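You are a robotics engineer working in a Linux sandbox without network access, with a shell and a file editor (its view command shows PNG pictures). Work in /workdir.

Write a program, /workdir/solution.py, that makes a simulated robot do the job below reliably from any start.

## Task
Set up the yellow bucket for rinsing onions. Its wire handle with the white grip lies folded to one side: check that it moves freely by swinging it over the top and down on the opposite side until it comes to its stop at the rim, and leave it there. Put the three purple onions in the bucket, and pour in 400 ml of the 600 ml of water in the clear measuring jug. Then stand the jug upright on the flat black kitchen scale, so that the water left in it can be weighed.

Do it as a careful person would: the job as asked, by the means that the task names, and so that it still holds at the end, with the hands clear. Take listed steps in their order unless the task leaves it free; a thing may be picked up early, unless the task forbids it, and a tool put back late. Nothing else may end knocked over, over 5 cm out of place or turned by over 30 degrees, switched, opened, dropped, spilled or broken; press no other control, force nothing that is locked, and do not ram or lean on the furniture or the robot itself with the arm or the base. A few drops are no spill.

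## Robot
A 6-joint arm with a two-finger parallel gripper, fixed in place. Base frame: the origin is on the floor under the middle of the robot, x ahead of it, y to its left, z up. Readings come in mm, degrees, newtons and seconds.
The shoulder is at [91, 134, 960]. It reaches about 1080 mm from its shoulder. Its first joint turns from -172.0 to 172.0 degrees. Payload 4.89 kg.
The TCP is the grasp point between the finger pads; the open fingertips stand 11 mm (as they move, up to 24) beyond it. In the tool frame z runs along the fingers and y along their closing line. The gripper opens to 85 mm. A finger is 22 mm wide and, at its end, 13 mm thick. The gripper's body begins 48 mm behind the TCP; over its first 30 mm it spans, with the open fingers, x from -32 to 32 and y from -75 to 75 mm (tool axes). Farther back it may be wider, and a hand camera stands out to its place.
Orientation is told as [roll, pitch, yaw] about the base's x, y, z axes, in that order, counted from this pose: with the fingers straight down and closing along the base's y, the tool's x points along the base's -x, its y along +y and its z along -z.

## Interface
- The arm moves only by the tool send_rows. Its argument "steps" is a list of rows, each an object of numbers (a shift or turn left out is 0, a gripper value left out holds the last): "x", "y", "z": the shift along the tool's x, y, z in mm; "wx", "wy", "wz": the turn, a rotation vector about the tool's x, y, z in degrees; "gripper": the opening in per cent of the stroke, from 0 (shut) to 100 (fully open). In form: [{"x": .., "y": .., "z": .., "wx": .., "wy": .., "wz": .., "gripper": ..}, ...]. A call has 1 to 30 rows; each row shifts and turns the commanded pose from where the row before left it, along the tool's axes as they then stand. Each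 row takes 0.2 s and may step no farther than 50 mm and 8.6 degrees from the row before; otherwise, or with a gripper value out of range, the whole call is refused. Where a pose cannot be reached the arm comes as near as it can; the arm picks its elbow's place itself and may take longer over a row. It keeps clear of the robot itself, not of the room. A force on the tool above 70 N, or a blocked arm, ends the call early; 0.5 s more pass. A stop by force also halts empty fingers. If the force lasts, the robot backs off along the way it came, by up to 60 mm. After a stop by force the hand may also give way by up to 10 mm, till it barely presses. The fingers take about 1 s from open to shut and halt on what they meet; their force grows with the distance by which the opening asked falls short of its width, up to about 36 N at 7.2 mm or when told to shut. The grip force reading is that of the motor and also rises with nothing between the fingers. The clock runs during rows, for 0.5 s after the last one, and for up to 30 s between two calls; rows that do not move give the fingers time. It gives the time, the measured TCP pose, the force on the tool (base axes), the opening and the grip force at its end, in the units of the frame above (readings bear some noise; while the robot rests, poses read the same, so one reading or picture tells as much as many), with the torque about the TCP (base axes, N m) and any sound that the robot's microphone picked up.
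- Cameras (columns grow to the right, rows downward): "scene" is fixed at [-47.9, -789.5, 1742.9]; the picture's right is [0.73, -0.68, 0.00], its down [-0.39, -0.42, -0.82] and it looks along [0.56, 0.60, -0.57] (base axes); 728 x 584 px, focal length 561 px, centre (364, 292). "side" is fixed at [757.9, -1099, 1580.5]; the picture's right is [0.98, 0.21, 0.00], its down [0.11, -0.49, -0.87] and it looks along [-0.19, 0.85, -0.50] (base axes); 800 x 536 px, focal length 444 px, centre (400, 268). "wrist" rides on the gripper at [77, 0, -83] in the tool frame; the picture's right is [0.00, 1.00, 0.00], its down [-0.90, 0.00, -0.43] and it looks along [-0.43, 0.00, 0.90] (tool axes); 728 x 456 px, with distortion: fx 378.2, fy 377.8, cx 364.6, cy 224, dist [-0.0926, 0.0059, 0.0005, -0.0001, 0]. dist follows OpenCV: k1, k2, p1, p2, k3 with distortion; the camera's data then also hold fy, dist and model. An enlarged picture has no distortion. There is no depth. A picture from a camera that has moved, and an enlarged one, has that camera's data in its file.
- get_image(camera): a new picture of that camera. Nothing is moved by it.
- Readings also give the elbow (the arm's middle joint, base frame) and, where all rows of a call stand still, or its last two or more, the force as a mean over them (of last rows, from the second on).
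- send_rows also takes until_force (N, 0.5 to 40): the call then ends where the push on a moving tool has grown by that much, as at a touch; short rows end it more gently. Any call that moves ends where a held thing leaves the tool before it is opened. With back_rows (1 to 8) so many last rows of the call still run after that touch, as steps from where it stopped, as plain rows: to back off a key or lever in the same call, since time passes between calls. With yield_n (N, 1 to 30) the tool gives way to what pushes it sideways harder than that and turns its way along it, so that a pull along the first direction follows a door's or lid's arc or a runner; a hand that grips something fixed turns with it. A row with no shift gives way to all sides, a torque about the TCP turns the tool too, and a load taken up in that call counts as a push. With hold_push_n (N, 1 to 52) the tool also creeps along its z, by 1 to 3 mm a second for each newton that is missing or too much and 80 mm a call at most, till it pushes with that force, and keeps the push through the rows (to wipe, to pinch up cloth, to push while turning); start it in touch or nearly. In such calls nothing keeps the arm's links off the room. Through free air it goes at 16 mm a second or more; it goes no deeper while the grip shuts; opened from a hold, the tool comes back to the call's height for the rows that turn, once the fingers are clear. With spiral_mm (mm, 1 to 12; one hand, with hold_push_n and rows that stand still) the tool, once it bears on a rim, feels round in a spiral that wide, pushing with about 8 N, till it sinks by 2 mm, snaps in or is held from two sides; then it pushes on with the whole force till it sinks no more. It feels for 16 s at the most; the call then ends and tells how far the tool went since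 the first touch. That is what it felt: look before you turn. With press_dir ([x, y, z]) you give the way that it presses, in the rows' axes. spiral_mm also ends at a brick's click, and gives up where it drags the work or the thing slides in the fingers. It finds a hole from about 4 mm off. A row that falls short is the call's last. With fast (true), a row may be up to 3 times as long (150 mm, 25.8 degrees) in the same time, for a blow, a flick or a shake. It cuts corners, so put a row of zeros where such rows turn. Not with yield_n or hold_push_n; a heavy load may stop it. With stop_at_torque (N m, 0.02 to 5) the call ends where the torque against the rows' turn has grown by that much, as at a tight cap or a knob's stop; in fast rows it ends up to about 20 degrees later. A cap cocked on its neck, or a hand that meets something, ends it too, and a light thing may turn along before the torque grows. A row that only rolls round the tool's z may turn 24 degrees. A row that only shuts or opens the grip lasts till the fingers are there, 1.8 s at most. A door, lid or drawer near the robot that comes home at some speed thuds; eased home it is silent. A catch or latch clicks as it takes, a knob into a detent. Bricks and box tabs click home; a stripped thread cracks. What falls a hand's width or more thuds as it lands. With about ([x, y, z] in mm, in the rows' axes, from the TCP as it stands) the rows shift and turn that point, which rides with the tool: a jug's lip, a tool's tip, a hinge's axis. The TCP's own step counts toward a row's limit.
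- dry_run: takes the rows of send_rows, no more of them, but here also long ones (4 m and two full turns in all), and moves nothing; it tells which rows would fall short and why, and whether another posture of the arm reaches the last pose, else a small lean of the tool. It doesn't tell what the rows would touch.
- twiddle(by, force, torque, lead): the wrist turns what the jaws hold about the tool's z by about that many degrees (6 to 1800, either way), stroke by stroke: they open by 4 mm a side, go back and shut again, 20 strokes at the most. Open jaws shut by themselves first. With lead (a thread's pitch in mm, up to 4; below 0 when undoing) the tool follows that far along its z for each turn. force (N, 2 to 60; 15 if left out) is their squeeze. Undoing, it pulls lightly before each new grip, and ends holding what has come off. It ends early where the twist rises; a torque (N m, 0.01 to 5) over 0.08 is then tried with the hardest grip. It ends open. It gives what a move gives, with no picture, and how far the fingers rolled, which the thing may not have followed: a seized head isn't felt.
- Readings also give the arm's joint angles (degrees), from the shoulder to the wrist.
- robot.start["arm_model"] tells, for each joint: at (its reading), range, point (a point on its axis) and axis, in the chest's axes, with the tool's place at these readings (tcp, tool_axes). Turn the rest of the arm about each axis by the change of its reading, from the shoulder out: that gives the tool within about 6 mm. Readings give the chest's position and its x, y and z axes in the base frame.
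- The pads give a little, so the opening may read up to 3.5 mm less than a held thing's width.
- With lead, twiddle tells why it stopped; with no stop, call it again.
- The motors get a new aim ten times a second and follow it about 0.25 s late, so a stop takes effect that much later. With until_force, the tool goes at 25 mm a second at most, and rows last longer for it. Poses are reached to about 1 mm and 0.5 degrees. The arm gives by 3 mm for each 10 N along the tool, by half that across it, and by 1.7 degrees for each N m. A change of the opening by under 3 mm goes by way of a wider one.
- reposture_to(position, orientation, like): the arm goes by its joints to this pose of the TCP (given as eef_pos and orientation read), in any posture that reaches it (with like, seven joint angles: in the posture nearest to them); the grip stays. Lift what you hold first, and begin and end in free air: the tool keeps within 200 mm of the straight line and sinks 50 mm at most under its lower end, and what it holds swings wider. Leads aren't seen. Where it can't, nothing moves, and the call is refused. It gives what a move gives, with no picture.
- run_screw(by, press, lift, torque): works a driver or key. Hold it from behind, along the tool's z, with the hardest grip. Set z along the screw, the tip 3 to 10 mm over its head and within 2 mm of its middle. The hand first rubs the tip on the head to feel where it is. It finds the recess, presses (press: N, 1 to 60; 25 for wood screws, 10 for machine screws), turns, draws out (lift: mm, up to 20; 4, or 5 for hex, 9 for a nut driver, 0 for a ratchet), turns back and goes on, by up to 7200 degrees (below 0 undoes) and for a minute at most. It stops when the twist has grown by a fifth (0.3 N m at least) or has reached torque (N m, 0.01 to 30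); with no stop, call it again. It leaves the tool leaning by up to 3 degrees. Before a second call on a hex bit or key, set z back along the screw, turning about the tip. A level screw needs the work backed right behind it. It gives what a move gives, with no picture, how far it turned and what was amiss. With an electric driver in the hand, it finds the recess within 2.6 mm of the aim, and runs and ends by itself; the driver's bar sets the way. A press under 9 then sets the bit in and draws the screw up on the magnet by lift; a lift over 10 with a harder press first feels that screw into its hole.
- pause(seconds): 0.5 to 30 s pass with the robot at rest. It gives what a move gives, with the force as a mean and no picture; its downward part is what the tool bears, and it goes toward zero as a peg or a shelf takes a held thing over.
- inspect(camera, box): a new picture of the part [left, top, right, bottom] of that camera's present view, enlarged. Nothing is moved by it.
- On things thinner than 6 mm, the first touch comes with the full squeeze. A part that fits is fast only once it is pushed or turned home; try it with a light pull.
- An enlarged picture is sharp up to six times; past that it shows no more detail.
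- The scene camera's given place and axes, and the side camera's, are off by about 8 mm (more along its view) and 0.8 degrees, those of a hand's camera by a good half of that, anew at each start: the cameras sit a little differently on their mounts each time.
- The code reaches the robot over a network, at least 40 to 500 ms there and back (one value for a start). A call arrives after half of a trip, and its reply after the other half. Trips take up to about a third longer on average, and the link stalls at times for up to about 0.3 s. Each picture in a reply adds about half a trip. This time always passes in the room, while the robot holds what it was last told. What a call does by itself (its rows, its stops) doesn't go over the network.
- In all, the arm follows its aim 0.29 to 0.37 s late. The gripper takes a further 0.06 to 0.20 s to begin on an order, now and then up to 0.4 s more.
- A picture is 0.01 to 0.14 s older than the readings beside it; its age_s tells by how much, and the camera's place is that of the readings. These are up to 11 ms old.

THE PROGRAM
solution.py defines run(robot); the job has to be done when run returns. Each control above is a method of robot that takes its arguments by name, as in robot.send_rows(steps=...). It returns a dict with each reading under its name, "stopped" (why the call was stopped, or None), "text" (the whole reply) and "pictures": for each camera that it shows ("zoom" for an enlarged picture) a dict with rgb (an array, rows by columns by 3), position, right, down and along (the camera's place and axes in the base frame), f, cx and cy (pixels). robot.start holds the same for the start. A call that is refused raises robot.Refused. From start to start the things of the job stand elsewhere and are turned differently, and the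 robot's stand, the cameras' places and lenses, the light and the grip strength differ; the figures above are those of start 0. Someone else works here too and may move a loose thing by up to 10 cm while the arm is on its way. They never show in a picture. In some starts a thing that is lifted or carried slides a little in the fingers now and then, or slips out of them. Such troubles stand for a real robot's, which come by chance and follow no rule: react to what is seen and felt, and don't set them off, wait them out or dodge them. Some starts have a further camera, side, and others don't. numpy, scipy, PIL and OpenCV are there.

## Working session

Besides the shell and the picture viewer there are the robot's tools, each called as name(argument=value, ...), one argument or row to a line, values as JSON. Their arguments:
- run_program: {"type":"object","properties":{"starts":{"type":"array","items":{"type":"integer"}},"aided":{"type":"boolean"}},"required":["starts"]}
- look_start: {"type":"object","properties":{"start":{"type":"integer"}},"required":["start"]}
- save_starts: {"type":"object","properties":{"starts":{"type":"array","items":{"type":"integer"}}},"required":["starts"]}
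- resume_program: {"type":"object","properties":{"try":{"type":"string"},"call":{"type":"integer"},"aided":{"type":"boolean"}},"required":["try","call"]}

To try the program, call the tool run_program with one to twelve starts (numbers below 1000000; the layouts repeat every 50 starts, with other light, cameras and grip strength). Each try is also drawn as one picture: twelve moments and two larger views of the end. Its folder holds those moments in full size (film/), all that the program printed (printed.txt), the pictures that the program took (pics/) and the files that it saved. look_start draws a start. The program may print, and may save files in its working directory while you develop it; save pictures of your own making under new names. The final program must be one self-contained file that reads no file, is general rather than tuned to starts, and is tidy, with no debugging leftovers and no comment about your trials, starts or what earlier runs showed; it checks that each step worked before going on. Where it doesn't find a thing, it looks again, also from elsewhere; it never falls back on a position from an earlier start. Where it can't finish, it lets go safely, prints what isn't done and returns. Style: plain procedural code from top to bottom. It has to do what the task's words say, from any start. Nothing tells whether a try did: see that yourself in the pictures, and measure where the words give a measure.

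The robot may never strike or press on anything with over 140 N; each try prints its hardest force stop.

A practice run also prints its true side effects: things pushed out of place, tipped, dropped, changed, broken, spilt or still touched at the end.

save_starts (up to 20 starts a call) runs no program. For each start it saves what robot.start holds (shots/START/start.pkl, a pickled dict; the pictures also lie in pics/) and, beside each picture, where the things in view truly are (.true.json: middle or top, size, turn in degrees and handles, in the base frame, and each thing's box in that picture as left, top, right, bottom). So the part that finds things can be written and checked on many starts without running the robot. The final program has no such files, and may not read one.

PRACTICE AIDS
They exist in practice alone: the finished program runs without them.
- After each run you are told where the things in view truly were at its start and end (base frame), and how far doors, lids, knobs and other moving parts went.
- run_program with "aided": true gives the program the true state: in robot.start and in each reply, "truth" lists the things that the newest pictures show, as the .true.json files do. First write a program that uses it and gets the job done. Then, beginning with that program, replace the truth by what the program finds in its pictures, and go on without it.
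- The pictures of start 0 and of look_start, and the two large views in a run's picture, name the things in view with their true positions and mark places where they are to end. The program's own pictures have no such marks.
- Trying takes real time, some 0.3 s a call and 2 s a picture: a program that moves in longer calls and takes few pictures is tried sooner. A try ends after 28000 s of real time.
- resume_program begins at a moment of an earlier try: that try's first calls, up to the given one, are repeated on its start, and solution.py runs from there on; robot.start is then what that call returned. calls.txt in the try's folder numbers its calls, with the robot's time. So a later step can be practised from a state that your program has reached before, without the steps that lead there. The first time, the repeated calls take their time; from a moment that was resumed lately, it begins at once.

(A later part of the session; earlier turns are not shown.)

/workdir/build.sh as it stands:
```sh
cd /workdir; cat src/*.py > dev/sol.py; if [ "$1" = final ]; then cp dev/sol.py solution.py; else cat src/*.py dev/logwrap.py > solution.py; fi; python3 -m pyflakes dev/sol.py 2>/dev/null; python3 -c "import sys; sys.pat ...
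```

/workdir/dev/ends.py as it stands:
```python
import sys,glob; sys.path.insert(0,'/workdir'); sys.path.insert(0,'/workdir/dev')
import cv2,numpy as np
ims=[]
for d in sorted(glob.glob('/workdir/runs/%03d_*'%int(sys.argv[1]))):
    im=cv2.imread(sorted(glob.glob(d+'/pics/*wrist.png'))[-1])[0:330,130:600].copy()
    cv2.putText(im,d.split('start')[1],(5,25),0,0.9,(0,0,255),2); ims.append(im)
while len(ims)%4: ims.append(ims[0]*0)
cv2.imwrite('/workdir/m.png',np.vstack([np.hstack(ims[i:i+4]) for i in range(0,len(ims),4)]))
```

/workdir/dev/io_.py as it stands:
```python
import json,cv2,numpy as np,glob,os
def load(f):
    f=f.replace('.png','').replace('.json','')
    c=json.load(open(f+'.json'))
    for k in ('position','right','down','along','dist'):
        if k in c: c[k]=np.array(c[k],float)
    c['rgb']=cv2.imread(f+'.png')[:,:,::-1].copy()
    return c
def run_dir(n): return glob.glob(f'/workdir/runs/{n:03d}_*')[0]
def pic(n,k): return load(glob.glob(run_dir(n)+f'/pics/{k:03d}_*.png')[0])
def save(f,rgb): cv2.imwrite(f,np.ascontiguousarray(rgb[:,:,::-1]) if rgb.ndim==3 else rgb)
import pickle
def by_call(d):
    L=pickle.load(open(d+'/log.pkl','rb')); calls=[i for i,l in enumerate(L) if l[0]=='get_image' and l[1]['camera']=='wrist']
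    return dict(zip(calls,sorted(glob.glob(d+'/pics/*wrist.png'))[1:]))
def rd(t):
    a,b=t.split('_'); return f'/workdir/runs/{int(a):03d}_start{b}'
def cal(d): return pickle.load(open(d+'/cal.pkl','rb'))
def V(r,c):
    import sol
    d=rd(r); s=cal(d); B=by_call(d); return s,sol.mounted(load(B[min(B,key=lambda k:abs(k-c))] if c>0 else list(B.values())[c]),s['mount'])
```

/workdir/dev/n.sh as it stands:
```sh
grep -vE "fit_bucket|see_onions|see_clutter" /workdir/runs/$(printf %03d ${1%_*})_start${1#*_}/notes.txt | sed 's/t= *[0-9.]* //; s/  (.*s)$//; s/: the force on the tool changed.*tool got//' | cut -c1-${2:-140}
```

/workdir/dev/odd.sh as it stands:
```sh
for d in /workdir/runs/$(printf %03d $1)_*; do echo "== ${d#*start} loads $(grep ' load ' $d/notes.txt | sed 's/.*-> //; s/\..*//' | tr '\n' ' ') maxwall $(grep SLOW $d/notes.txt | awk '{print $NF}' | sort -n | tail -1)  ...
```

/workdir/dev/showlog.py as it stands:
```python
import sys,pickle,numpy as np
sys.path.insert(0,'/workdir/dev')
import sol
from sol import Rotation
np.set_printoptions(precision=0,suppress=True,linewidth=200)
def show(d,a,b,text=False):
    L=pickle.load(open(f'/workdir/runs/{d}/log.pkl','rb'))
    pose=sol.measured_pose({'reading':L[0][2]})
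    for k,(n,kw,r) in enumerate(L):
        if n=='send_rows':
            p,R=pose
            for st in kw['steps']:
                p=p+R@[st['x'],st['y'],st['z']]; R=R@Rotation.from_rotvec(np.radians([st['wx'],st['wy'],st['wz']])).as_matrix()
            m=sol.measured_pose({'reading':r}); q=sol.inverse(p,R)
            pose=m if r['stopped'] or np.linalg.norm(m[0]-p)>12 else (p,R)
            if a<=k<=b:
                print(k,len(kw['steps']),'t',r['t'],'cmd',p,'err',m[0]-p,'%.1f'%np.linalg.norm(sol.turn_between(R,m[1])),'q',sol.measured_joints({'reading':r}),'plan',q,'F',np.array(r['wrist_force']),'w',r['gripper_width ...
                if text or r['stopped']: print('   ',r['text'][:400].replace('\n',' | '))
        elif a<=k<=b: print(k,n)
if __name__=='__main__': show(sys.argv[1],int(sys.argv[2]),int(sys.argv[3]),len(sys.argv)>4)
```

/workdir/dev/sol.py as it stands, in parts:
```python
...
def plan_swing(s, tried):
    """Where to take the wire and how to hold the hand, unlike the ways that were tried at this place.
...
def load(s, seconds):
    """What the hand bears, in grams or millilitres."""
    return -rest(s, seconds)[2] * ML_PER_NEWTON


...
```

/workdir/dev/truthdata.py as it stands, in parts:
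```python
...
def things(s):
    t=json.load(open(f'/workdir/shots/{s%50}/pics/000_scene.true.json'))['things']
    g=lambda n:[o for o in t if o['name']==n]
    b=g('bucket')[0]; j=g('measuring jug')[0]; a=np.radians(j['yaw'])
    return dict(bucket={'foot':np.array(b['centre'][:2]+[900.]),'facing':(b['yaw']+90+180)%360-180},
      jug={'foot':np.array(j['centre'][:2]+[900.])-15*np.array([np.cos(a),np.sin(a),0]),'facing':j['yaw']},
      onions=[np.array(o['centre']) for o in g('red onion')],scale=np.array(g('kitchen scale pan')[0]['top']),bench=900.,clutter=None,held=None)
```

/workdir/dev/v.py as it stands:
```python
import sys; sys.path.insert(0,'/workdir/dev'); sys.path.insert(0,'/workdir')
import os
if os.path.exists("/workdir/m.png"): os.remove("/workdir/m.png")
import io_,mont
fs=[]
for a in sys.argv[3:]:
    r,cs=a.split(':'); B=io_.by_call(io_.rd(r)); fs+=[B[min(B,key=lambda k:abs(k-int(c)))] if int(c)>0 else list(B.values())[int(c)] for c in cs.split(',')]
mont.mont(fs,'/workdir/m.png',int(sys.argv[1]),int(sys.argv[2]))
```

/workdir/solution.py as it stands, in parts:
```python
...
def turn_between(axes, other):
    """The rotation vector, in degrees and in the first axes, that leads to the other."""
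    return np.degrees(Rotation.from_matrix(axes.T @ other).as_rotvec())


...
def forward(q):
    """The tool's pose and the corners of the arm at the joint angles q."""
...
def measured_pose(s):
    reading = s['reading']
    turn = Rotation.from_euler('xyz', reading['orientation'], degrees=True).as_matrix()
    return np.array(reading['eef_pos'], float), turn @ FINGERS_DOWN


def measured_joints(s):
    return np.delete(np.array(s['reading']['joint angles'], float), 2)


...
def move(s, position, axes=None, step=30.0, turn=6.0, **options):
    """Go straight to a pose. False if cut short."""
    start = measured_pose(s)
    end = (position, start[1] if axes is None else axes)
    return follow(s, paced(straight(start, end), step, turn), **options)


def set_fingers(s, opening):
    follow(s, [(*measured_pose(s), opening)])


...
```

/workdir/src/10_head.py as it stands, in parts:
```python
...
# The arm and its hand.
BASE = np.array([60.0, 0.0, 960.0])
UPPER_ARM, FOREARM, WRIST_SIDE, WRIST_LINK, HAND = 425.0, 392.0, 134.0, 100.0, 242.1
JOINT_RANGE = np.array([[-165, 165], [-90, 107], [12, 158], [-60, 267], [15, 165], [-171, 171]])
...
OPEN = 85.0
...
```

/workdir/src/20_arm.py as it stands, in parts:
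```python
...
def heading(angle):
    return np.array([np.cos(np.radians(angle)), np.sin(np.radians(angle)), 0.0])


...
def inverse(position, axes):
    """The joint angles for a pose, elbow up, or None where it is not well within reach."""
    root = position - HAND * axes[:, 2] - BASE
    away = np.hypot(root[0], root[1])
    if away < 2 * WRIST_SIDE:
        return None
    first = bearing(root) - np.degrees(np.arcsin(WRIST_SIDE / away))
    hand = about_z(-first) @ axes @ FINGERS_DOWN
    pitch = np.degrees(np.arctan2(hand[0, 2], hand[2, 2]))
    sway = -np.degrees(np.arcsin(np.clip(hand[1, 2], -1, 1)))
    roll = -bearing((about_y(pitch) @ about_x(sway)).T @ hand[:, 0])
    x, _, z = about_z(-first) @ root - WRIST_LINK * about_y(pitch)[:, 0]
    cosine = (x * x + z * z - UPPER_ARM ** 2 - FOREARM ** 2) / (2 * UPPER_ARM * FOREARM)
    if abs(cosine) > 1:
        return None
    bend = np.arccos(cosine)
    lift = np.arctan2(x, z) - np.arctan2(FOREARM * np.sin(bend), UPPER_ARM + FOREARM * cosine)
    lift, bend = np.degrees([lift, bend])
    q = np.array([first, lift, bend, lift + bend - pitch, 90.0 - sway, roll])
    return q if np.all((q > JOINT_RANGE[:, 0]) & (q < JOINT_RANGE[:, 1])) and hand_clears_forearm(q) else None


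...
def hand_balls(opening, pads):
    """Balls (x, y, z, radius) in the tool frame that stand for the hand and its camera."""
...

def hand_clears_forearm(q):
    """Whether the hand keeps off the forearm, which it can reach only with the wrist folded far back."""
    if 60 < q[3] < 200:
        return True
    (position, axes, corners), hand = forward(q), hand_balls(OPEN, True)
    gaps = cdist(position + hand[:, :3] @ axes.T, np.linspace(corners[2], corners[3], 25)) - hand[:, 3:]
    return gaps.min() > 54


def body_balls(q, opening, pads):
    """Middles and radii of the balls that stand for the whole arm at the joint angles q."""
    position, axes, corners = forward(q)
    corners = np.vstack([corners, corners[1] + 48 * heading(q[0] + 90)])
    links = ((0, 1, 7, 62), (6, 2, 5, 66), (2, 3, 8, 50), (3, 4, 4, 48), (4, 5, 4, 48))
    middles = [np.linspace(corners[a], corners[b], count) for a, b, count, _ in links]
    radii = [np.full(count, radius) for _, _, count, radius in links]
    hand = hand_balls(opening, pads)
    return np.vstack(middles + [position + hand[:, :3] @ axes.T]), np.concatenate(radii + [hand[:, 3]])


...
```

```bash
cd /workdir; cp solution.py dev/good_041.py; rm -rf dev/src_041; cp -r src dev/src_041; sh dev/odd.sh 41 | grep -v '^$'; python3 dev/clr2.py 41; python3 dev/ends.py 40; cp m.png m0.png; python3 dev/ends.py 41; python3 -c "
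import cv2,numpy as np
a=np.vstack([cv2.imread('m0.png'),cv2.imread('m.png')]); cv2.imwrite('m.png',cv2.resize(a,None,fx=.75,fy=.75,interpolation=cv2.INTER_AREA))"
```

```text
== 334 loads 751 760 517 391 358  maxwall 152s last [555.6, -446.6, 1049.0] gap 47.4
== 335 loads 750 759 540 399 364  maxwall 107s last [602.6, -450.9, 1036.6] gap 49.0
== 339 loads 761 765 561 408 373  maxwall 115s last [607.3, -544.2, 1032.6] gap 49.1
== 340 loads 759 760 545 387 372 359  maxwall 107s last [557.7, -446.2, 1039.5] gap 48.8
== 342 loads 751 757 530 419 370 352  maxwall 136s last [508.5, -487.5, 1048.0] gap 47.5
18 best_bearing -> None;
== 343 loads 755 761 560 411 362  maxwall 118s last [506.7, -445.4, 1033.1] gap 49.1
== 345 loads 750 765 566 408 371  maxwall 122s last [554.5, -443.7, 1032.6] gap 49.2
== 347 loads 789 754 505 399 354  maxwall 118s last [602.4, -449.4, 1051.7] gap 47.0
18 best_bearing -> None;
== 349 loads 761 762 547 395 371  maxwall 109s last [562.8, -542.9, 1036.3] gap 48.9
18 best_bearing -> None;21 see_grip -> False;21 see_bare_wall -> False;24 see_grip -> False;
== 368 loads 762 758 540 403 373 364  maxwall 143s last [556.2, -443.7, 1038.1] gap 48.2
== 382 loads 765 754 547 388 367 353  maxwall 117s last [506.9, -444.0, 1034.8] gap 48.9
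41 carry_handle_over -> False;
== 398 loads 756 764 558 398 361  maxwall 111s last [604.4, -494.9, 1036.6] gap 48.8
122 fit_bucket -> None;122 see_bucket -> [None,None];
041_start398 74 92 moved 6.0 [-0.  6.] hand 49(45)@78 links 0(7)@88
```

View /workdir/m.png

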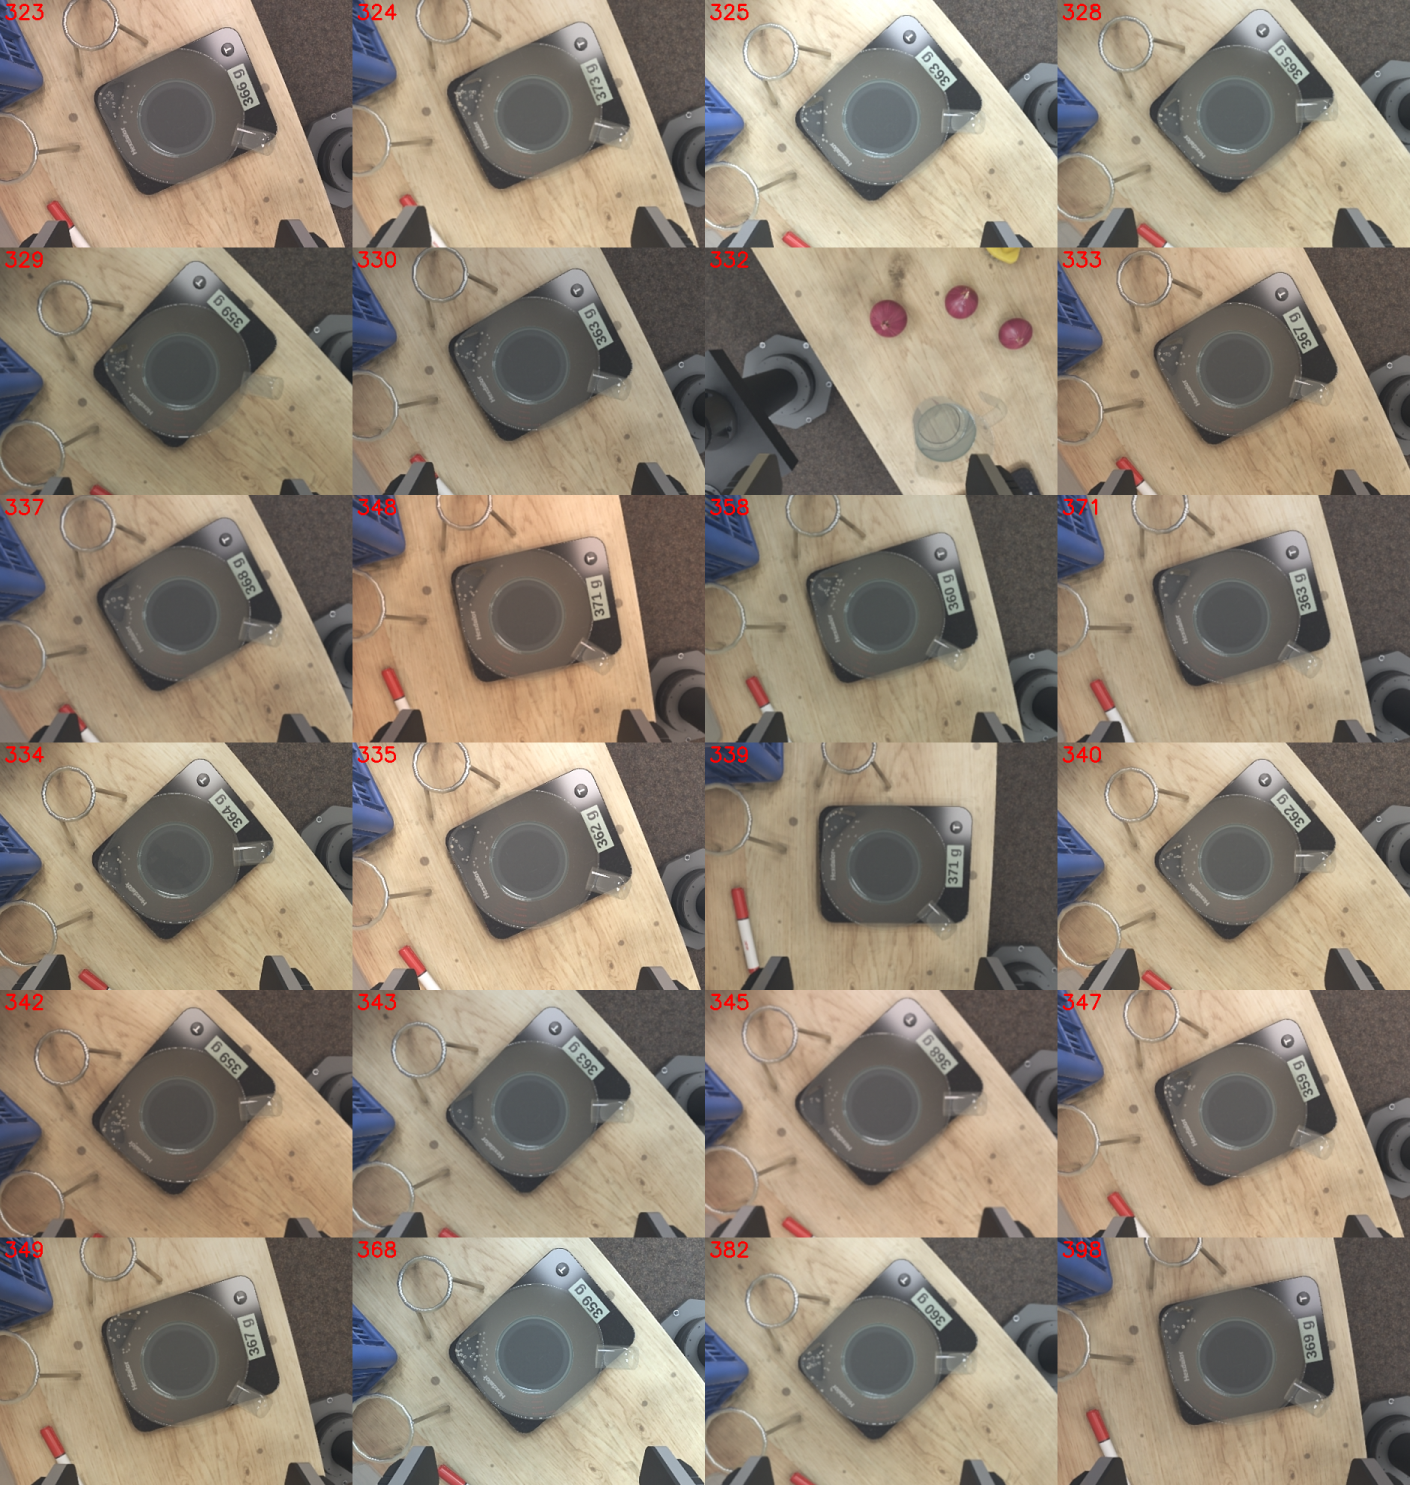

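```bash
cd /workdir && sh dev/n.sh 41_382 | awk '$1>=18 && $1<=52'; python3 dev/showlog.py 041_start382 36 44 | cut -c1-250; python3 dev/v.py 3 600 41_382:37,46,49 41_398:122,125
```

```text
  18 calibrate -> True
  18 see_bucket -> [[536.5, 314.8, 899.3],335.3]
  18 see_scale -> [[563.0, -500.0, 918.3],[-1.0, -0.0, -0.0]]
  18 see_jug -> [532.0, -242.0, 899.3]
  18 best_bearing -> 8.1
  18 survey -> None
  21 bucket_in_place -> True
  21 see_grip -> True
  21 find_grip -> 0
  21 plan_swing -> {spot:-30,roll:1,sway:0}
  25 bucket_in_place -> True
  29 bucket_in_place -> True
  37 bucket_in_place -> True
  41 carry_handle_over -> False
  45 see_bucket -> [[535.8, 318.2, 899.3],337.9]
  48 see_bucket -> [[537.5, 317.4, 899.3],336.9]
  48 see_bucket -> [[536.6, 317.7, 899.3],337.6]
  48 find_bucket -> None
  51 bucket_in_place -> True
  51 see_grip -> True
  51 find_grip -> 180
36 pause
37 get_image
38 3 t 95.7 cmd [ 442.  279. 1256.] err [ 1.  1. -1.] 0.2 q [ 12. -21. 103. 111.  76. 116.] plan [ 12. -21. 103. 110.  76. 116.] F [-1.  1. -1.] w 18.4 None
39 17 t 100.3 cmd [ 413.  307. 1186.] err [ 1.  1. -2.] 0.2 q [ 35. -20. 119. 140. 110. 112.] plan [ 35. -20. 119. 140. 110. 112.] F [-0. -0. -0.] w 85.1 None
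40 1 t 101.4 cmd [ 414.  307. 1186.] err [ 1.  0. -1.] 0.1 q [ 34. -20. 119. 140. 109. 112.] plan [ 34. -20. 119. 140. 109. 112.] F [-1. -0.  0.] w 85.1 None
41 17 t 103.0 cmd [ 422.  280. 1267.] err [-20.  28. -84.] 18.9 q [ 36. -21. 120. 139. 111. 114.] plan [ 21. -27. 111. 128.  91. 118.] F [-0. -0.  0.] w 85.1 None
42 6 t 104.1 cmd [ 402.  308. 1259.] err [  0.   0. -75.] 0.0 q [ 36. -21. 120. 139. 111. 114.] plan [ 36. -21. 109. 128. 111. 113.] F [ 0. -1. -0.] w 85.1 None
43 27 t 112.5 cmd [ 499.  297. 1406.] err [0. 0. 0.] 0.3 q [ 19.  15.  31.  50.  89. -15.] plan [ 19.  15.  31.  50.  89. -15.] F [ 1. -0.  1.] w 85.1 None
44 pause
```

View /workdir/m.png

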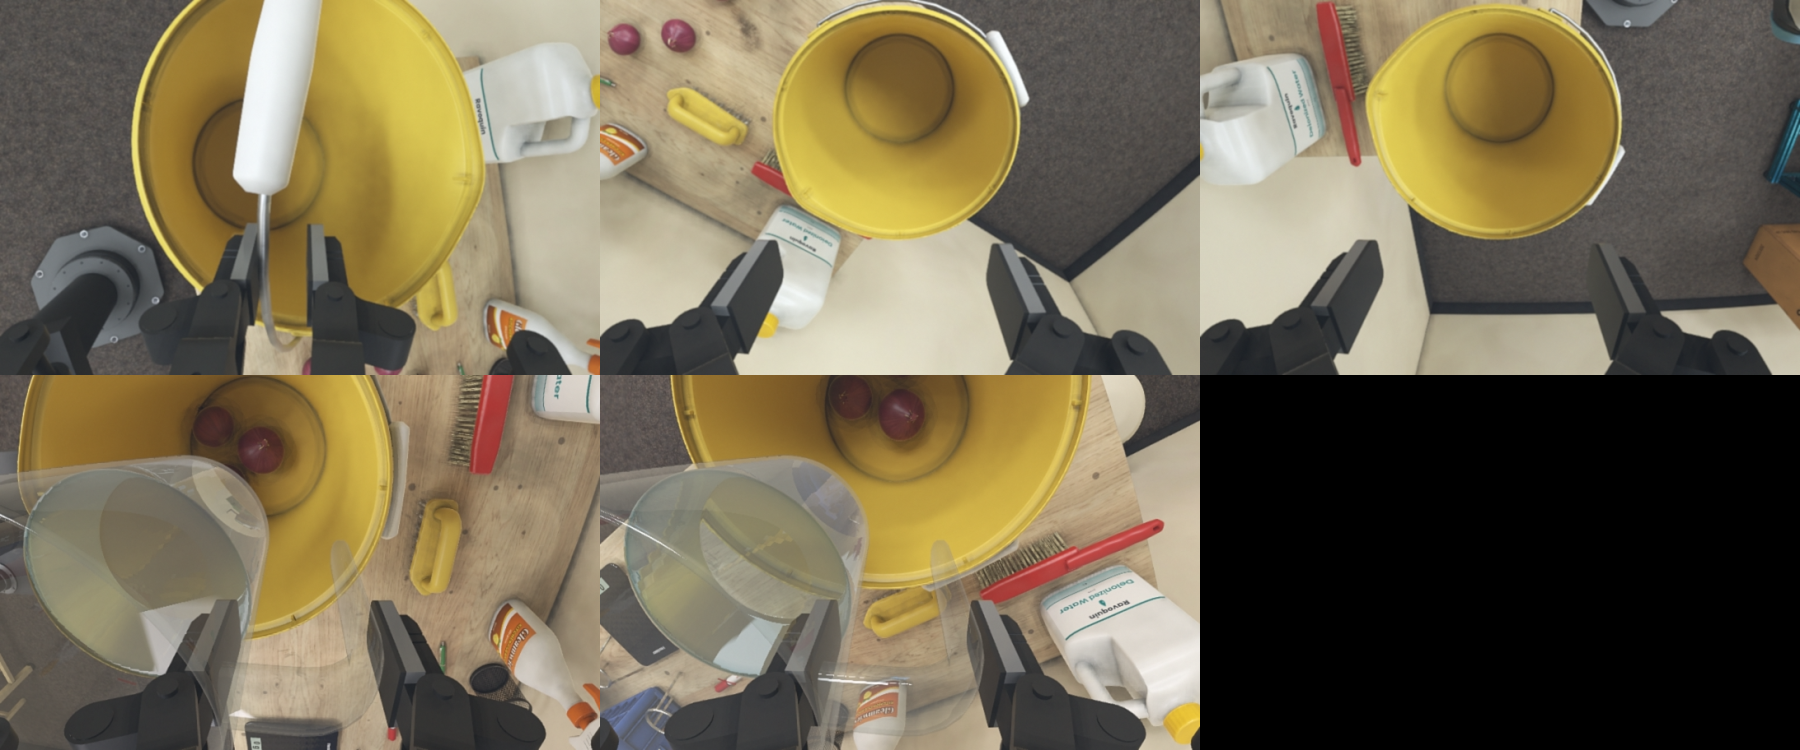

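```bash
cd /workdir && python3 - <<'EOF'
import pickle,glob
L=pickle.load(open('runs/041_start382/log.pkl','rb'))
for i in (41,42): print(L[i][2]['text'],'\n')
import re,collections
for d in sorted(glob.glob('runs/0[34]*')):
    try: L=pickle.load(open(d+'/log.pkl','rb'))
    except: continue
    for i,l in enumerate(L):
        t=l[2].get('text','')
        m=[x for x in t.split('\n') if re.search('short|reach|near|clear',x)]
        if m and i: print(d[5:],i,l[2]['joint angles'],m[0][:200])
EOF
```

```text
t: 103.0
eef_pos: [401.9, 308.0, 1182.6]
orientation: [44.2, 0.0, -85.0]
wrist_force: [-0.1, -0.1, 0.3]
wrist_torque: [0.02, -0.02, -0.02]
gripper_width: 85.1
gripper_force: 0.1
joint angles: [36.2, -20.6, 0.0, 120.3, 139.4, 111.2, 113.5]
elbow: [-66.8, -81.6, 1356.8]
out of reach, approached as far as the arm can: row 4 (row 4: the arm would meet the robot's body; short by 5.0 mm and 1.0 degrees)
joints allow a turn about the tool's z of: [60.0, -280.0]
chest position: [0.1, -0.2, 960.0]
chest axes: [[1.0, 0.0, 0.0], [0.0, 1.0, 0.0], [0.0, 0.0, 1.0]] 

t: 104.1
eef_pos: [401.9, 308.1, 1184.4]
orientation: [44.2, 0.0, -85.0]
wrist_force: [0.2, -0.7, -0.3]
wrist_torque: [0.01, 0.01, -0.02]
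gripper_width: 85.1
gripper_force: 0.0
joint angles: [36.2, -20.7, 0.0, 120.0, 139.1, 111.1, 113.5]
elbow: [-66.8, -81.6, 1356.8]
out of reach, approached as far as the arm can: row 1 (row 1: the arm would meet the robot's body; short by 5.0 mm and 0.0 degrees)
joints allow a turn about the tool's z of: [60.0, -280.0]
chest position: [0.1, -0.2, 960.0]
chest axes: [[1.0, 0.0, 0.0], [0.0, 1.0, 0.0], [0.0, 0.0, 1.0]] 
Traceback (most recent call last):
  File "<stdin>", line 11, in <module>
KeyError: 'joint angles'
```

```bash
cd /workdir && python3 - <<'EOF'
import pickle,glob,re
for d in sorted(glob.glob('runs/0*')):
    try: L=pickle.load(open(d+'/log.pkl','rb'))
    except: continue
    for i,l in enumerate(L):
        t=l[2].get('text','')
        m=[x for x in t.split('\n') if re.search('out of reach',x)]
        if m and i: print(d[5:],i,l[2].get('joint angles'),m[0][47:200])
EOF
cat dev/selfc3.py | head -40; ls runs/041_start382/film
```

```text
017_start41 16 [-10.7, 43.9, 0.0, 4.8, 51.1, 77.0, 76.9]  row 11 (row 11: joint 3 at its end (1 is at the shoulder); short by 5.0 mm and 1.0 degrees)
017_start41 19 [-10.8, 45.1, 0.0, 2.6, 49.7, 76.9, 76.8]  row 2 (row 2: joint 3 at its end (1 is at the shoulder); short by 5.0 mm and 2.0 degrees)
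017_start41 20 [-10.6, 45.3, 0.0, 3.1, 50.0, 77.4, 77.0]  row 3 (row 3: joint 3 at its end (1 is at the shoulder); short by 6.0 mm and 1.0 degrees)
017_start41 23 [-10.5, 46.0, 0.0, 2.9, 49.9, 77.3, 77.2]  row 4 (row 4: joint 3 at its end (1 is at the shoulder); short by 5.0 mm and 1.0 degrees)
017_start41 24 [-10.4, 43.9, 0.0, 7.9, 52.8, 77.3, 77.2]  row 2 (row 2: joint 3 at its end (1 is at the shoulder); short by 5.0 mm and 1.0 degrees)
018_start41 20 [-17.5, 51.5, 0.0, 3.1, 17.6, 52.9, 82.2]  row 13 (row 13: joint 3 at its end (1 is at the shoulder); short by 4.0 mm and 1.0 degrees)
018_start41 22 [-17.3, 51.1, 0.0, 3.9, 18.7, 53.0, 84.1]  row 1 (row 1: joint 3 at its end (1 is at the shoulder); short by 5.0 mm and 1.0 degrees)
018_start7 20 [19.0, 46.6, 0.0, 2.0, 43.5, 104.5, 20.8]  row 8 (row 8: joint 3 at its end (1 is at the shoulder); short by 10.0 mm and 2.0 degrees)
018_start7 21 [20.6, 47.8, 0.0, 1.6, 43.0, 106.8, 22.7]  row 5 (row 5: joint 3 at its end (1 is at the shoulder); short by 6.0 mm and 1.0 degrees)
018_start7 24 [24.8, 49.7, 0.0, 5.7, 46.1, 109.7, 27.7]  row 17 (row 17: joint 3 at its end (1 is at the shoulder); short by 4.0 mm and 1.0 degrees)
018_start7 25 [25.5, 50.0, 0.0, 6.4, 46.7, 110.1, 28.5]  row 3 (row 3: joint 3 at its end (1 is at the shoulder); short by 8.0 mm and 1.0 degrees)
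028_start62 40 [41.1, 45.4, 0.0, 25.9, 20.4, 157.7, -83.9]  row 1 (row 1: the arm would meet the robot's body; short by 7.0 mm and 2.0 degrees)
028_start62 42 [41.1, 45.4, 0.0, 25.9, 20.4, 157.7, -83.9]  row 1 (row 1: the arm would meet the robot's body; short by 5.0 mm and 0.0 degrees)
041_start382 41 [36.2, -20.6, 0.0, 120.3, 139.4, 111.2, 113.5]  row 4 (row 4: the arm would meet the robot's body; short by 5.0 mm and 1.0 degrees)
041_start382 42 [36.2, -20.7, 0.0, 120.0, 139.1, 111.1, 113.5]  row 1 (row 1: the arm would meet the robot's body; short by 5.0 mm and 0.0 degrees)
import sys,re,pickle,numpy as np
sys.path.insert(0,'dev'); import sol
D=pickle.load(open('runs/031_start55/dry.pkl','rb'))
def selfgap(q):
    p,a,c=sol.forward(q); h=sol.hand_balls(85,True); m=p+h[:,:3]@a.T
    out=[]
    for i,j,r in ((2,3,45),(0,1,55)):
        d=c[j]-c[i]; t=np.clip((m-c[i])@d/(d@d),0,1); g=np.linalg.norm(m-c[i]-t[:,None]*d,axis=1)-h[:,3]-r
        out.append((round(g.min()),int(g.argmin()),round(float(t[g.argmin()]),2)))
    return out
ok=[]
for Q,t in D:
    if t.startswith('every'): ok+=list(Q); continue
    m=re.search(r'\(row (\d+): ([^;]*); short by ([0-9.]+) mm and ([0-9.]+)',t)
    if not m: print(t); continue
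    k=int(m.group(1))-1; ok+=list(Q[:k])
    print(Q[k].round(),m.group(2)[:32],m.group(3),m.group(4),selfgap(Q[k-1]),selfgap(Q[k]))
g=np.array([selfgap(q)[0][0] for q in ok]); o=np.argsort(g)
for i in o[:12]: print(ok[i].round(),selfgap(ok[i]))
for q in ([41.1,45.4,25.9,20.4,157.7,-83.9],[42,46,22,21,158,-80],[36,45,26,44,158,-89]): print(selfgap(np.array(q)))
00_0s.png
01_20s.png
02_74s.png
03_93s.png
04_119s.png
05_157s.png
06_190s.png
07_243s.png
08_304s.png
09_363s.png
10_462s.png
11_533s.png
```

```bash
cd /workdir && cat > dev/e8.py <<'EOF'

def run(robot):
    import re,pickle
    s={'robot':robot,'reading':robot.start}; out=[]
    q0=measured_joints(s)
    def dry(Q):
        position,axes=measured_pose(s); rows=[]
        for q in Q:
            p,a,_=forward(q); st=np.concatenate([axes.T@(p-position),turn_between(axes,a)])
            rows.append(dict(zip(('x','y','z','wx','wy','wz'),st.tolist()))); position,axes=p,a
        return robot.dry_run(steps=rows)['text']
    for bend in (120,90):
      for q1 in (-80,-50,-20,0,10,20,30,36,45,60,80):
        a=np.array([q1,0,bend-20,bend-20,90,0.])
        Q=list(np.linspace(q0,a,4)[1:])+[np.array([q1,l,bend,l+bend+20,90,0.]) for l in range(-2,-55,-2)]
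        t=dry(Q); m=re.search(r'\(row (\d+): ([^;]*);',t)
        if m: k=int(m.group(1))-1; print(bend,q1,Q[k].round(),m.group(2),forward(Q[k])[2][1:3].round().tolist())
        else: print(bend,q1,t[:60])
EOF
cat src/*.py dev/e8.py > solution.py
```

```text
(no output)
```

run_program(
  starts=[32,5],
  aided=true,
)

```text
start 32: the program ran to its end; ended at 6 s after 22 calls; force stops 0; side effects: none; picture: runs/042_start32/film.png
truly, at the start (base frame, mm): bucket handle middle [658.0, 263.0, 1138.0], turned to -93.0 degrees (shut 93.0, open -93.0); red onion middle [542.0, -27.0, 932.0], turned -162.0 degrees; bucket middle [536.0, 315.0, 1032.0], turned -113.0 degrees; red onion middle [666.0, -64.0, 931.0], turned -135.0 degrees; red onion middle [728.0, -159.0, 926.0], turned 142.0 degrees; measuring jug middle [546.0, -239.0, 972.0], turned 8.0 degrees; kitchen scale pan top [562.0, -500.0, 918.0], turned -90.0 degrees
truly, at the end (base frame, mm): bucket handle middle [658.0, 263.0, 1138.0], turned to -93.0 degrees (shut 93.0, open -93.0); red onion middle [542.0, -27.0, 932.0], turned -162.0 degrees; bucket middle [536.0, 315.0, 1032.0], turned -113.0 degrees; red onion middle [666.0, -64.0, 931.0], turned -135.0 degrees; red onion middle [728.0, -159.0, 926.0], turned 142.0 degrees; measuring jug middle [546.0, -239.0, 972.0], turned 8.0 degrees; kitchen scale pan top [562.0, -500.0, 918.0], turned -90.0 degrees
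truly, parts that move: bucket handle turns from 93 (shut) to -93 (open) degrees: -93 at the start, -93 to -93 on the way, -93 at the end
120 -80 every row is in reach
120 -50 every row is in reach
120 -20 every row is in reach
120 0 every row is in reach
120 10 every row is in reach
120 20 every row is in reach
120 30 [ 30. -32. 120. 108.  90.   0.] the arm would meet the robot's body [[-204.0, 7.0, 1320.0], [-139.0, -107.0, 1320.0]]
120 36 [ 36. -22. 120. 118.  90.   0.] the arm would meet the robot's body [[-150.0, 18.0, 1354.0], [-73.0, -88.0, 1354.0]]
120 45 [ 45. -18. 120. 122.  90.   0.] the arm would meet the robot's body [[-130.0, 5.0, 1364.0], [-38.0, -88.0, 1364.0]]
120 60 [ 60. -18. 120. 122.  90.   0.] the arm would meet the robot's body [[-125.0, -45.0, 1364.0], [-12.0, -110.0, 1364.0]]
120 80 [ 80. -14. 120. 126.  90.   0.] the arm would meet the robot's body [[-94.0, -77.0, 1372.0], [35.0, -100.0, 1372.0]]
90 -80 every row is in reach
90 -50 every row is in reach
90 -20 every row is in reach
90 0 every row is in reach
90 10 [ 10. -46.  90.  64.  90.   0.] the arm would meet the robot's body [[-265.0, 83.0, 1255.0], [-242.0, -46.0, 1255.0]]
90 20 [ 20. -44.  90.  66.  90.   0.] the arm would meet the robot's body [[-265.0, 29.0, 1266.0], [-220.0, -94.0, 1266.0]]
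90 30 [ 30. -30.  90.  80.  90.   0.] the arm would meet the robot's body [[-193.0, 13.0, 1328.0], [-128.0, -100.0, 1328.0]]
90 36 [ 36. -22.  90.  88.  90.   0.] the arm would meet the robot's body [[-150.0, 18.0, 1354.0], [-73.0, -88.0, 1354.0]]
90 45 [ 45. -18.  90.  92.  90.   0.] the arm would meet the robot's body [[-130.0, 5.0, 1364.0], [-38.0, -88.0, 1364.0]]
90 60 [ 60. -18.  90.  92.  90.   0.] the arm would meet the robot's body [[-125.0, -45.0, 1364.0], [-12.0, -110.0, 1364.0]]
90 80 [ 80. -14.  90.  96.  90.   0.] the arm would meet the robot's body [[-94.0, -77.0, 1372.0], [35.0, -100.0, 1372.0]]

start 5: the program ran to its end; ended at 5 s after 22 calls; force stops 0; side effects: none; picture: runs/042_start5/film.png
truly, at the start (base frame, mm): bucket handle middle [645.0, 214.0, 1138.0], turned to -93.0 degrees (shut 93.0, open -93.0); red onion middle [460.0, -90.0, 932.0], turned -164.0 degrees; bucket middle [512.0, 217.0, 1032.0], turned -91.0 degrees; red onion middle [596.0, -157.0, 931.0], turned -69.0 degrees; red onion middle [674.0, -33.0, 926.0], turned 26.0 degrees; measuring jug middle [576.0, -311.0, 972.0], turned 167.0 degrees; kitchen scale pan top [562.0, -600.0, 918.0], turned -90.0 degrees
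truly, at the end (base frame, mm): bucket handle middle [645.0, 214.0, 1138.0], turned to -93.0 degrees (shut 93.0, open -93.0); red onion middle [460.0, -90.0, 932.0], turned -164.0 degrees; bucket middle [512.0, 217.0, 1032.0], turned -91.0 degrees; red onion middle [596.0, -157.0, 931.0], turned -69.0 degrees; red onion middle [674.0, -33.0, 926.0], turned 26.0 degrees; measuring jug middle [576.0, -311.0, 972.0], turned 167.0 degrees; kitchen scale pan top [562.0, -600.0, 918.0], turned -90.0 degrees
truly, parts that move: bucket handle turns from 93 (shut) to -93 (open) degrees: -93 at the start, -93 to -93 on the way, -93 at the end
120 -80 every row is in reach
120 -50 every row is in reach
120 -20 every row is in reach
120 0 every row is in reach
120 10 every row is in reach
120 20 every row is in reach
120 30 [ 30. -32. 120. 108.  90.   0.] the arm would meet the robot's body [[-204.0, 7.0, 1320.0], [-139.0, -107.0, 1320.0]]
120 36 [ 36. -22. 120. 118.  90.   0.] the arm would meet the robot's body [[-150.0, 18.0, 1354.0], [-73.0, -88.0, 1354.0]]
120 45 [ 45. -18. 120. 122.  90.   0.] the arm would meet the robot's body [[-130.0, 5.0, 1364.0], [-38.0, -88.0, 1364.0]]
120 60 [ 60. -18. 120. 122.  90.   0.] the arm would meet the robot's body [[-125.0, -45.0, 1364.0], [-12.0, -110.0, 1364.0]]
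120 80 [ 80. -14. 120. 126.  90.   0.] the arm would meet the robot's body [[-94.0, -77.0, 1372.0], [35.0, -100.0, 1372.0]]
90 -80 every row is in reach
90 -50 every row is in reach
90 -20 every row is in reach
90 0 every row is in reach
90 10 [ 10. -46.  90.  64.  90.   0.] the arm would meet the robot's body [[-265.0, 83.0, 1255.0], [-242.0, -46.0, 1255.0]]
90 20 [ 20. -44.  90.  66.  90.   0.] the arm would meet the robot's body [[-265.0, 29.0, 1266.0], [-220.0, -94.0, 1266.0]]
90 30 [ 30. -32.  90.  78.  90.   0.] the arm would meet the robot's body [[-204.0, 7.0, 1320.0], [-139.0, -107.0, 1320.0]]
90 36 [ 36. -22.  90.  88.  90.   0.] the arm would meet the robot's body [[-150.0, 18.0, 1354.0], [-73.0, -88.0, 1354.0]]
90 45 [ 45. -18.  90.  92.  90.   0.] the arm would meet the robot's body [[-130.0, 5.0, 1364.0], [-38.0, -88.0, 1364.0]]
90 60 [ 60. -18.  90.  92.  90.   0.] the arm would meet the robot's body [[-125.0, -45.0, 1364.0], [-12.0, -110.0, 1364.0]]
90 80 [ 80. -14.  90.  96.  90.   0.] the arm would meet the robot's body [[-94.0, -77.0, 1372.0], [35.0, -100.0, 1372.0]]
```

View /workdir/runs/041_start382/pics/000_side.png

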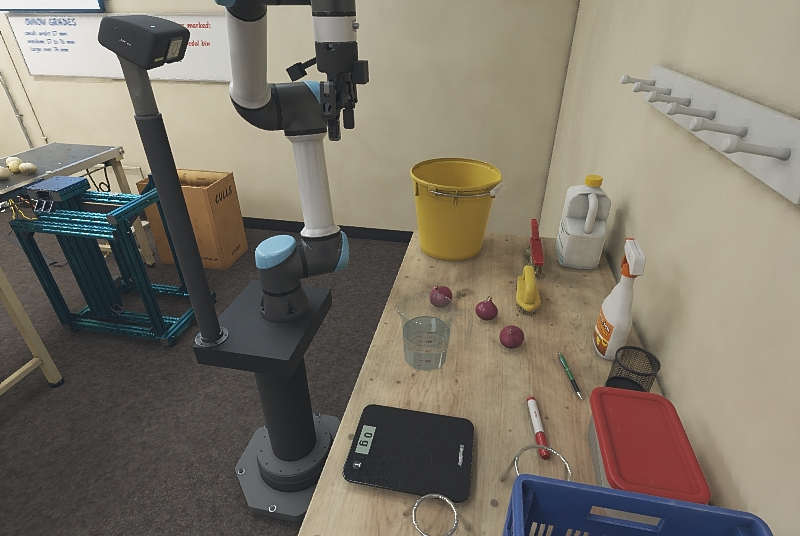

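```bash
cd /workdir && python3 - <<'EOF'
def sub(f,a,b):
    t=open(f).read(); assert t.count(a)==1,(f,a,t.count(a)); open(f,'w').write(t.replace(a,b))
f='src/20_arm.py'
t=open(f).read(); a=t.index('def hand_clears_forearm'); b=t.index('def body_balls')
open(f,'w').write(t[:a]+'''def clears_own_body(q):
    """Whether the hand keeps off the forearm and the elbow off the mast; both take an arm folded far back."""
    if 60 < q[3] < 200 and q[1] > -8:
        return True
    (position, axes, corners), hand = forward(q), hand_balls(OPEN, True)
    gaps = cdist(position + hand[:, :3] @ axes.T, np.linspace(corners[2], corners[3], 25)) - hand[:, 3:]
    return gaps.min() > 54 and cdist(np.linspace(corners[1], corners[2], 5)[:, :2], [MAST]).min() > 115


'''+t[b:])
sub(f,'and hand_clears_forearm(q) else','and clears_own_body(q) else')
sub('src/10_head.py',"BASE = np.array([60.0, 0.0, 960.0])\n","BASE, MAST = np.array([60.0, 0.0, 960.0]), np.array([-70.0, -185.0])\n")
EOF
sh build.sh; python3 - <<'EOF'
import sys; sys.path.insert(0,'/workdir/dev'); from sol import *
for q1 in (0,10,20,30,36,45,60,80):
    print(q1,next((l for l in range(0,-60,-1) if not clears_own_body(np.array([q1,l,120,l+140,90,0.]))),None),end='; ')
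EOF
cat > dev/plan_sw.py <<'EOF'
import sys; sys.path.insert(0,'/workdir/dev')
import numpy as np,sol,truthdata
from multiprocessing import Pool
def one(a):
    st,D,ang=a
    s=truthdata.things(st); s['bucket']['foot']+=D*sol.heading(ang)
    try: p=sol.plan_swing(s,[]); return None if abs(p['sway'])<30 and abs(p['spot'])<40 else f"{a} {p['spot']} {p['roll']} {p['sway']}"
    except sol.Unfinished: return f"{a} NOSWING {s['bucket']['foot'][:2].round()} {s['bucket']['facing']:.0f}"
if __name__=='__main__':
    with Pool(2) as P:
        for r in P.imap(one,eval(sys.argv[1])):
            if r: print(r,flush=True)
EOF
export OMP_NUM_THREADS=1 OPENBLAS_NUM_THREADS=1; time python3 dev/plan_sw.py "[(s,0,0) for s in range(50)]+[(s,85,a) for s in (32,43,5,4,29,36,30,45,1) for a in (90,135,180,225)]"
```

```text
0 None; 10 None; 20 None; 30 -22; 36 -19; 45 -17; 60 -16; 80 -13; (0, 0, 0) -30 1 36
(8, 0, 0) -30 1 36
(12, 0, 0) 30 1 -36
(14, 0, 0) -30 1 36
(31, 0, 0) -30 1 48
(36, 0, 0) -30 1 48
(38, 0, 0) 30 -1 36
(41, 0, 0) 30 -1 36
(44, 0, 0) -30 1 48
(46, 0, 0) -30 1 36
(47, 0, 0) 30 -1 36
(32, 85, 180) 30 -1 -36
(36, 85, 90) -30 1 48
(36, 85, 135) -30 1 36
(36, 85, 225) -30 1 36
real	3m1.276s
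user	5m35.:00s
sys	0m0.247s
```

```bash
cd /workdir && cat > dev/inject.py <<'EOF'

_rng=np.random.default_rng(); _once=set()
def _shift(d): return d*heading(_rng.uniform(0,360))
def _wrap(name,before=None,after=None):
    f=globals()[name]
    def g(s,*a,**k):
        first=name not in _once; _once.add(name)
        if first and before: before(s)
        r=f(s,*a,**k)
        if first and after: after(s)
        return r
    globals()[name]=g
def _on(s):
    s['onions']=[o+_shift(75) if i!=1 else o for i,o in enumerate(s['onions'])]; print('believed onions',np.round(s['onions']).tolist())
def _drop(s):
    p,a=measured_pose(s); move(s,p+95*a[:,2],step=20); set_fingers(s,OPEN); move(s,p,step=20); set_fingers(s,0)
def _jug(s): s['jug']['foot']=s['jug']['foot']+_shift(60); print('believed jug',s['jug']['foot'].round())
def _bk(s): s['bucket']['foot']=s['bucket']['foot']+_shift(70); print('believed bucket',s['bucket']['foot'].round())
def _pan(s): s['pan']=s['pan']+_shift(65); print('believed pan',s['pan'].round())
_wrap('load_onions',before=_on); _wrap('lay_onion_in_bucket',before=_drop); _wrap('plan_hold',before=_jug); _wrap('pour',before=_bk); _wrap('stand_jug_on_scale',before=_pan)
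EOF
cat src/*.py dev/inject.py dev/logwrap.py > solution.py
```

```text
(no output)
```

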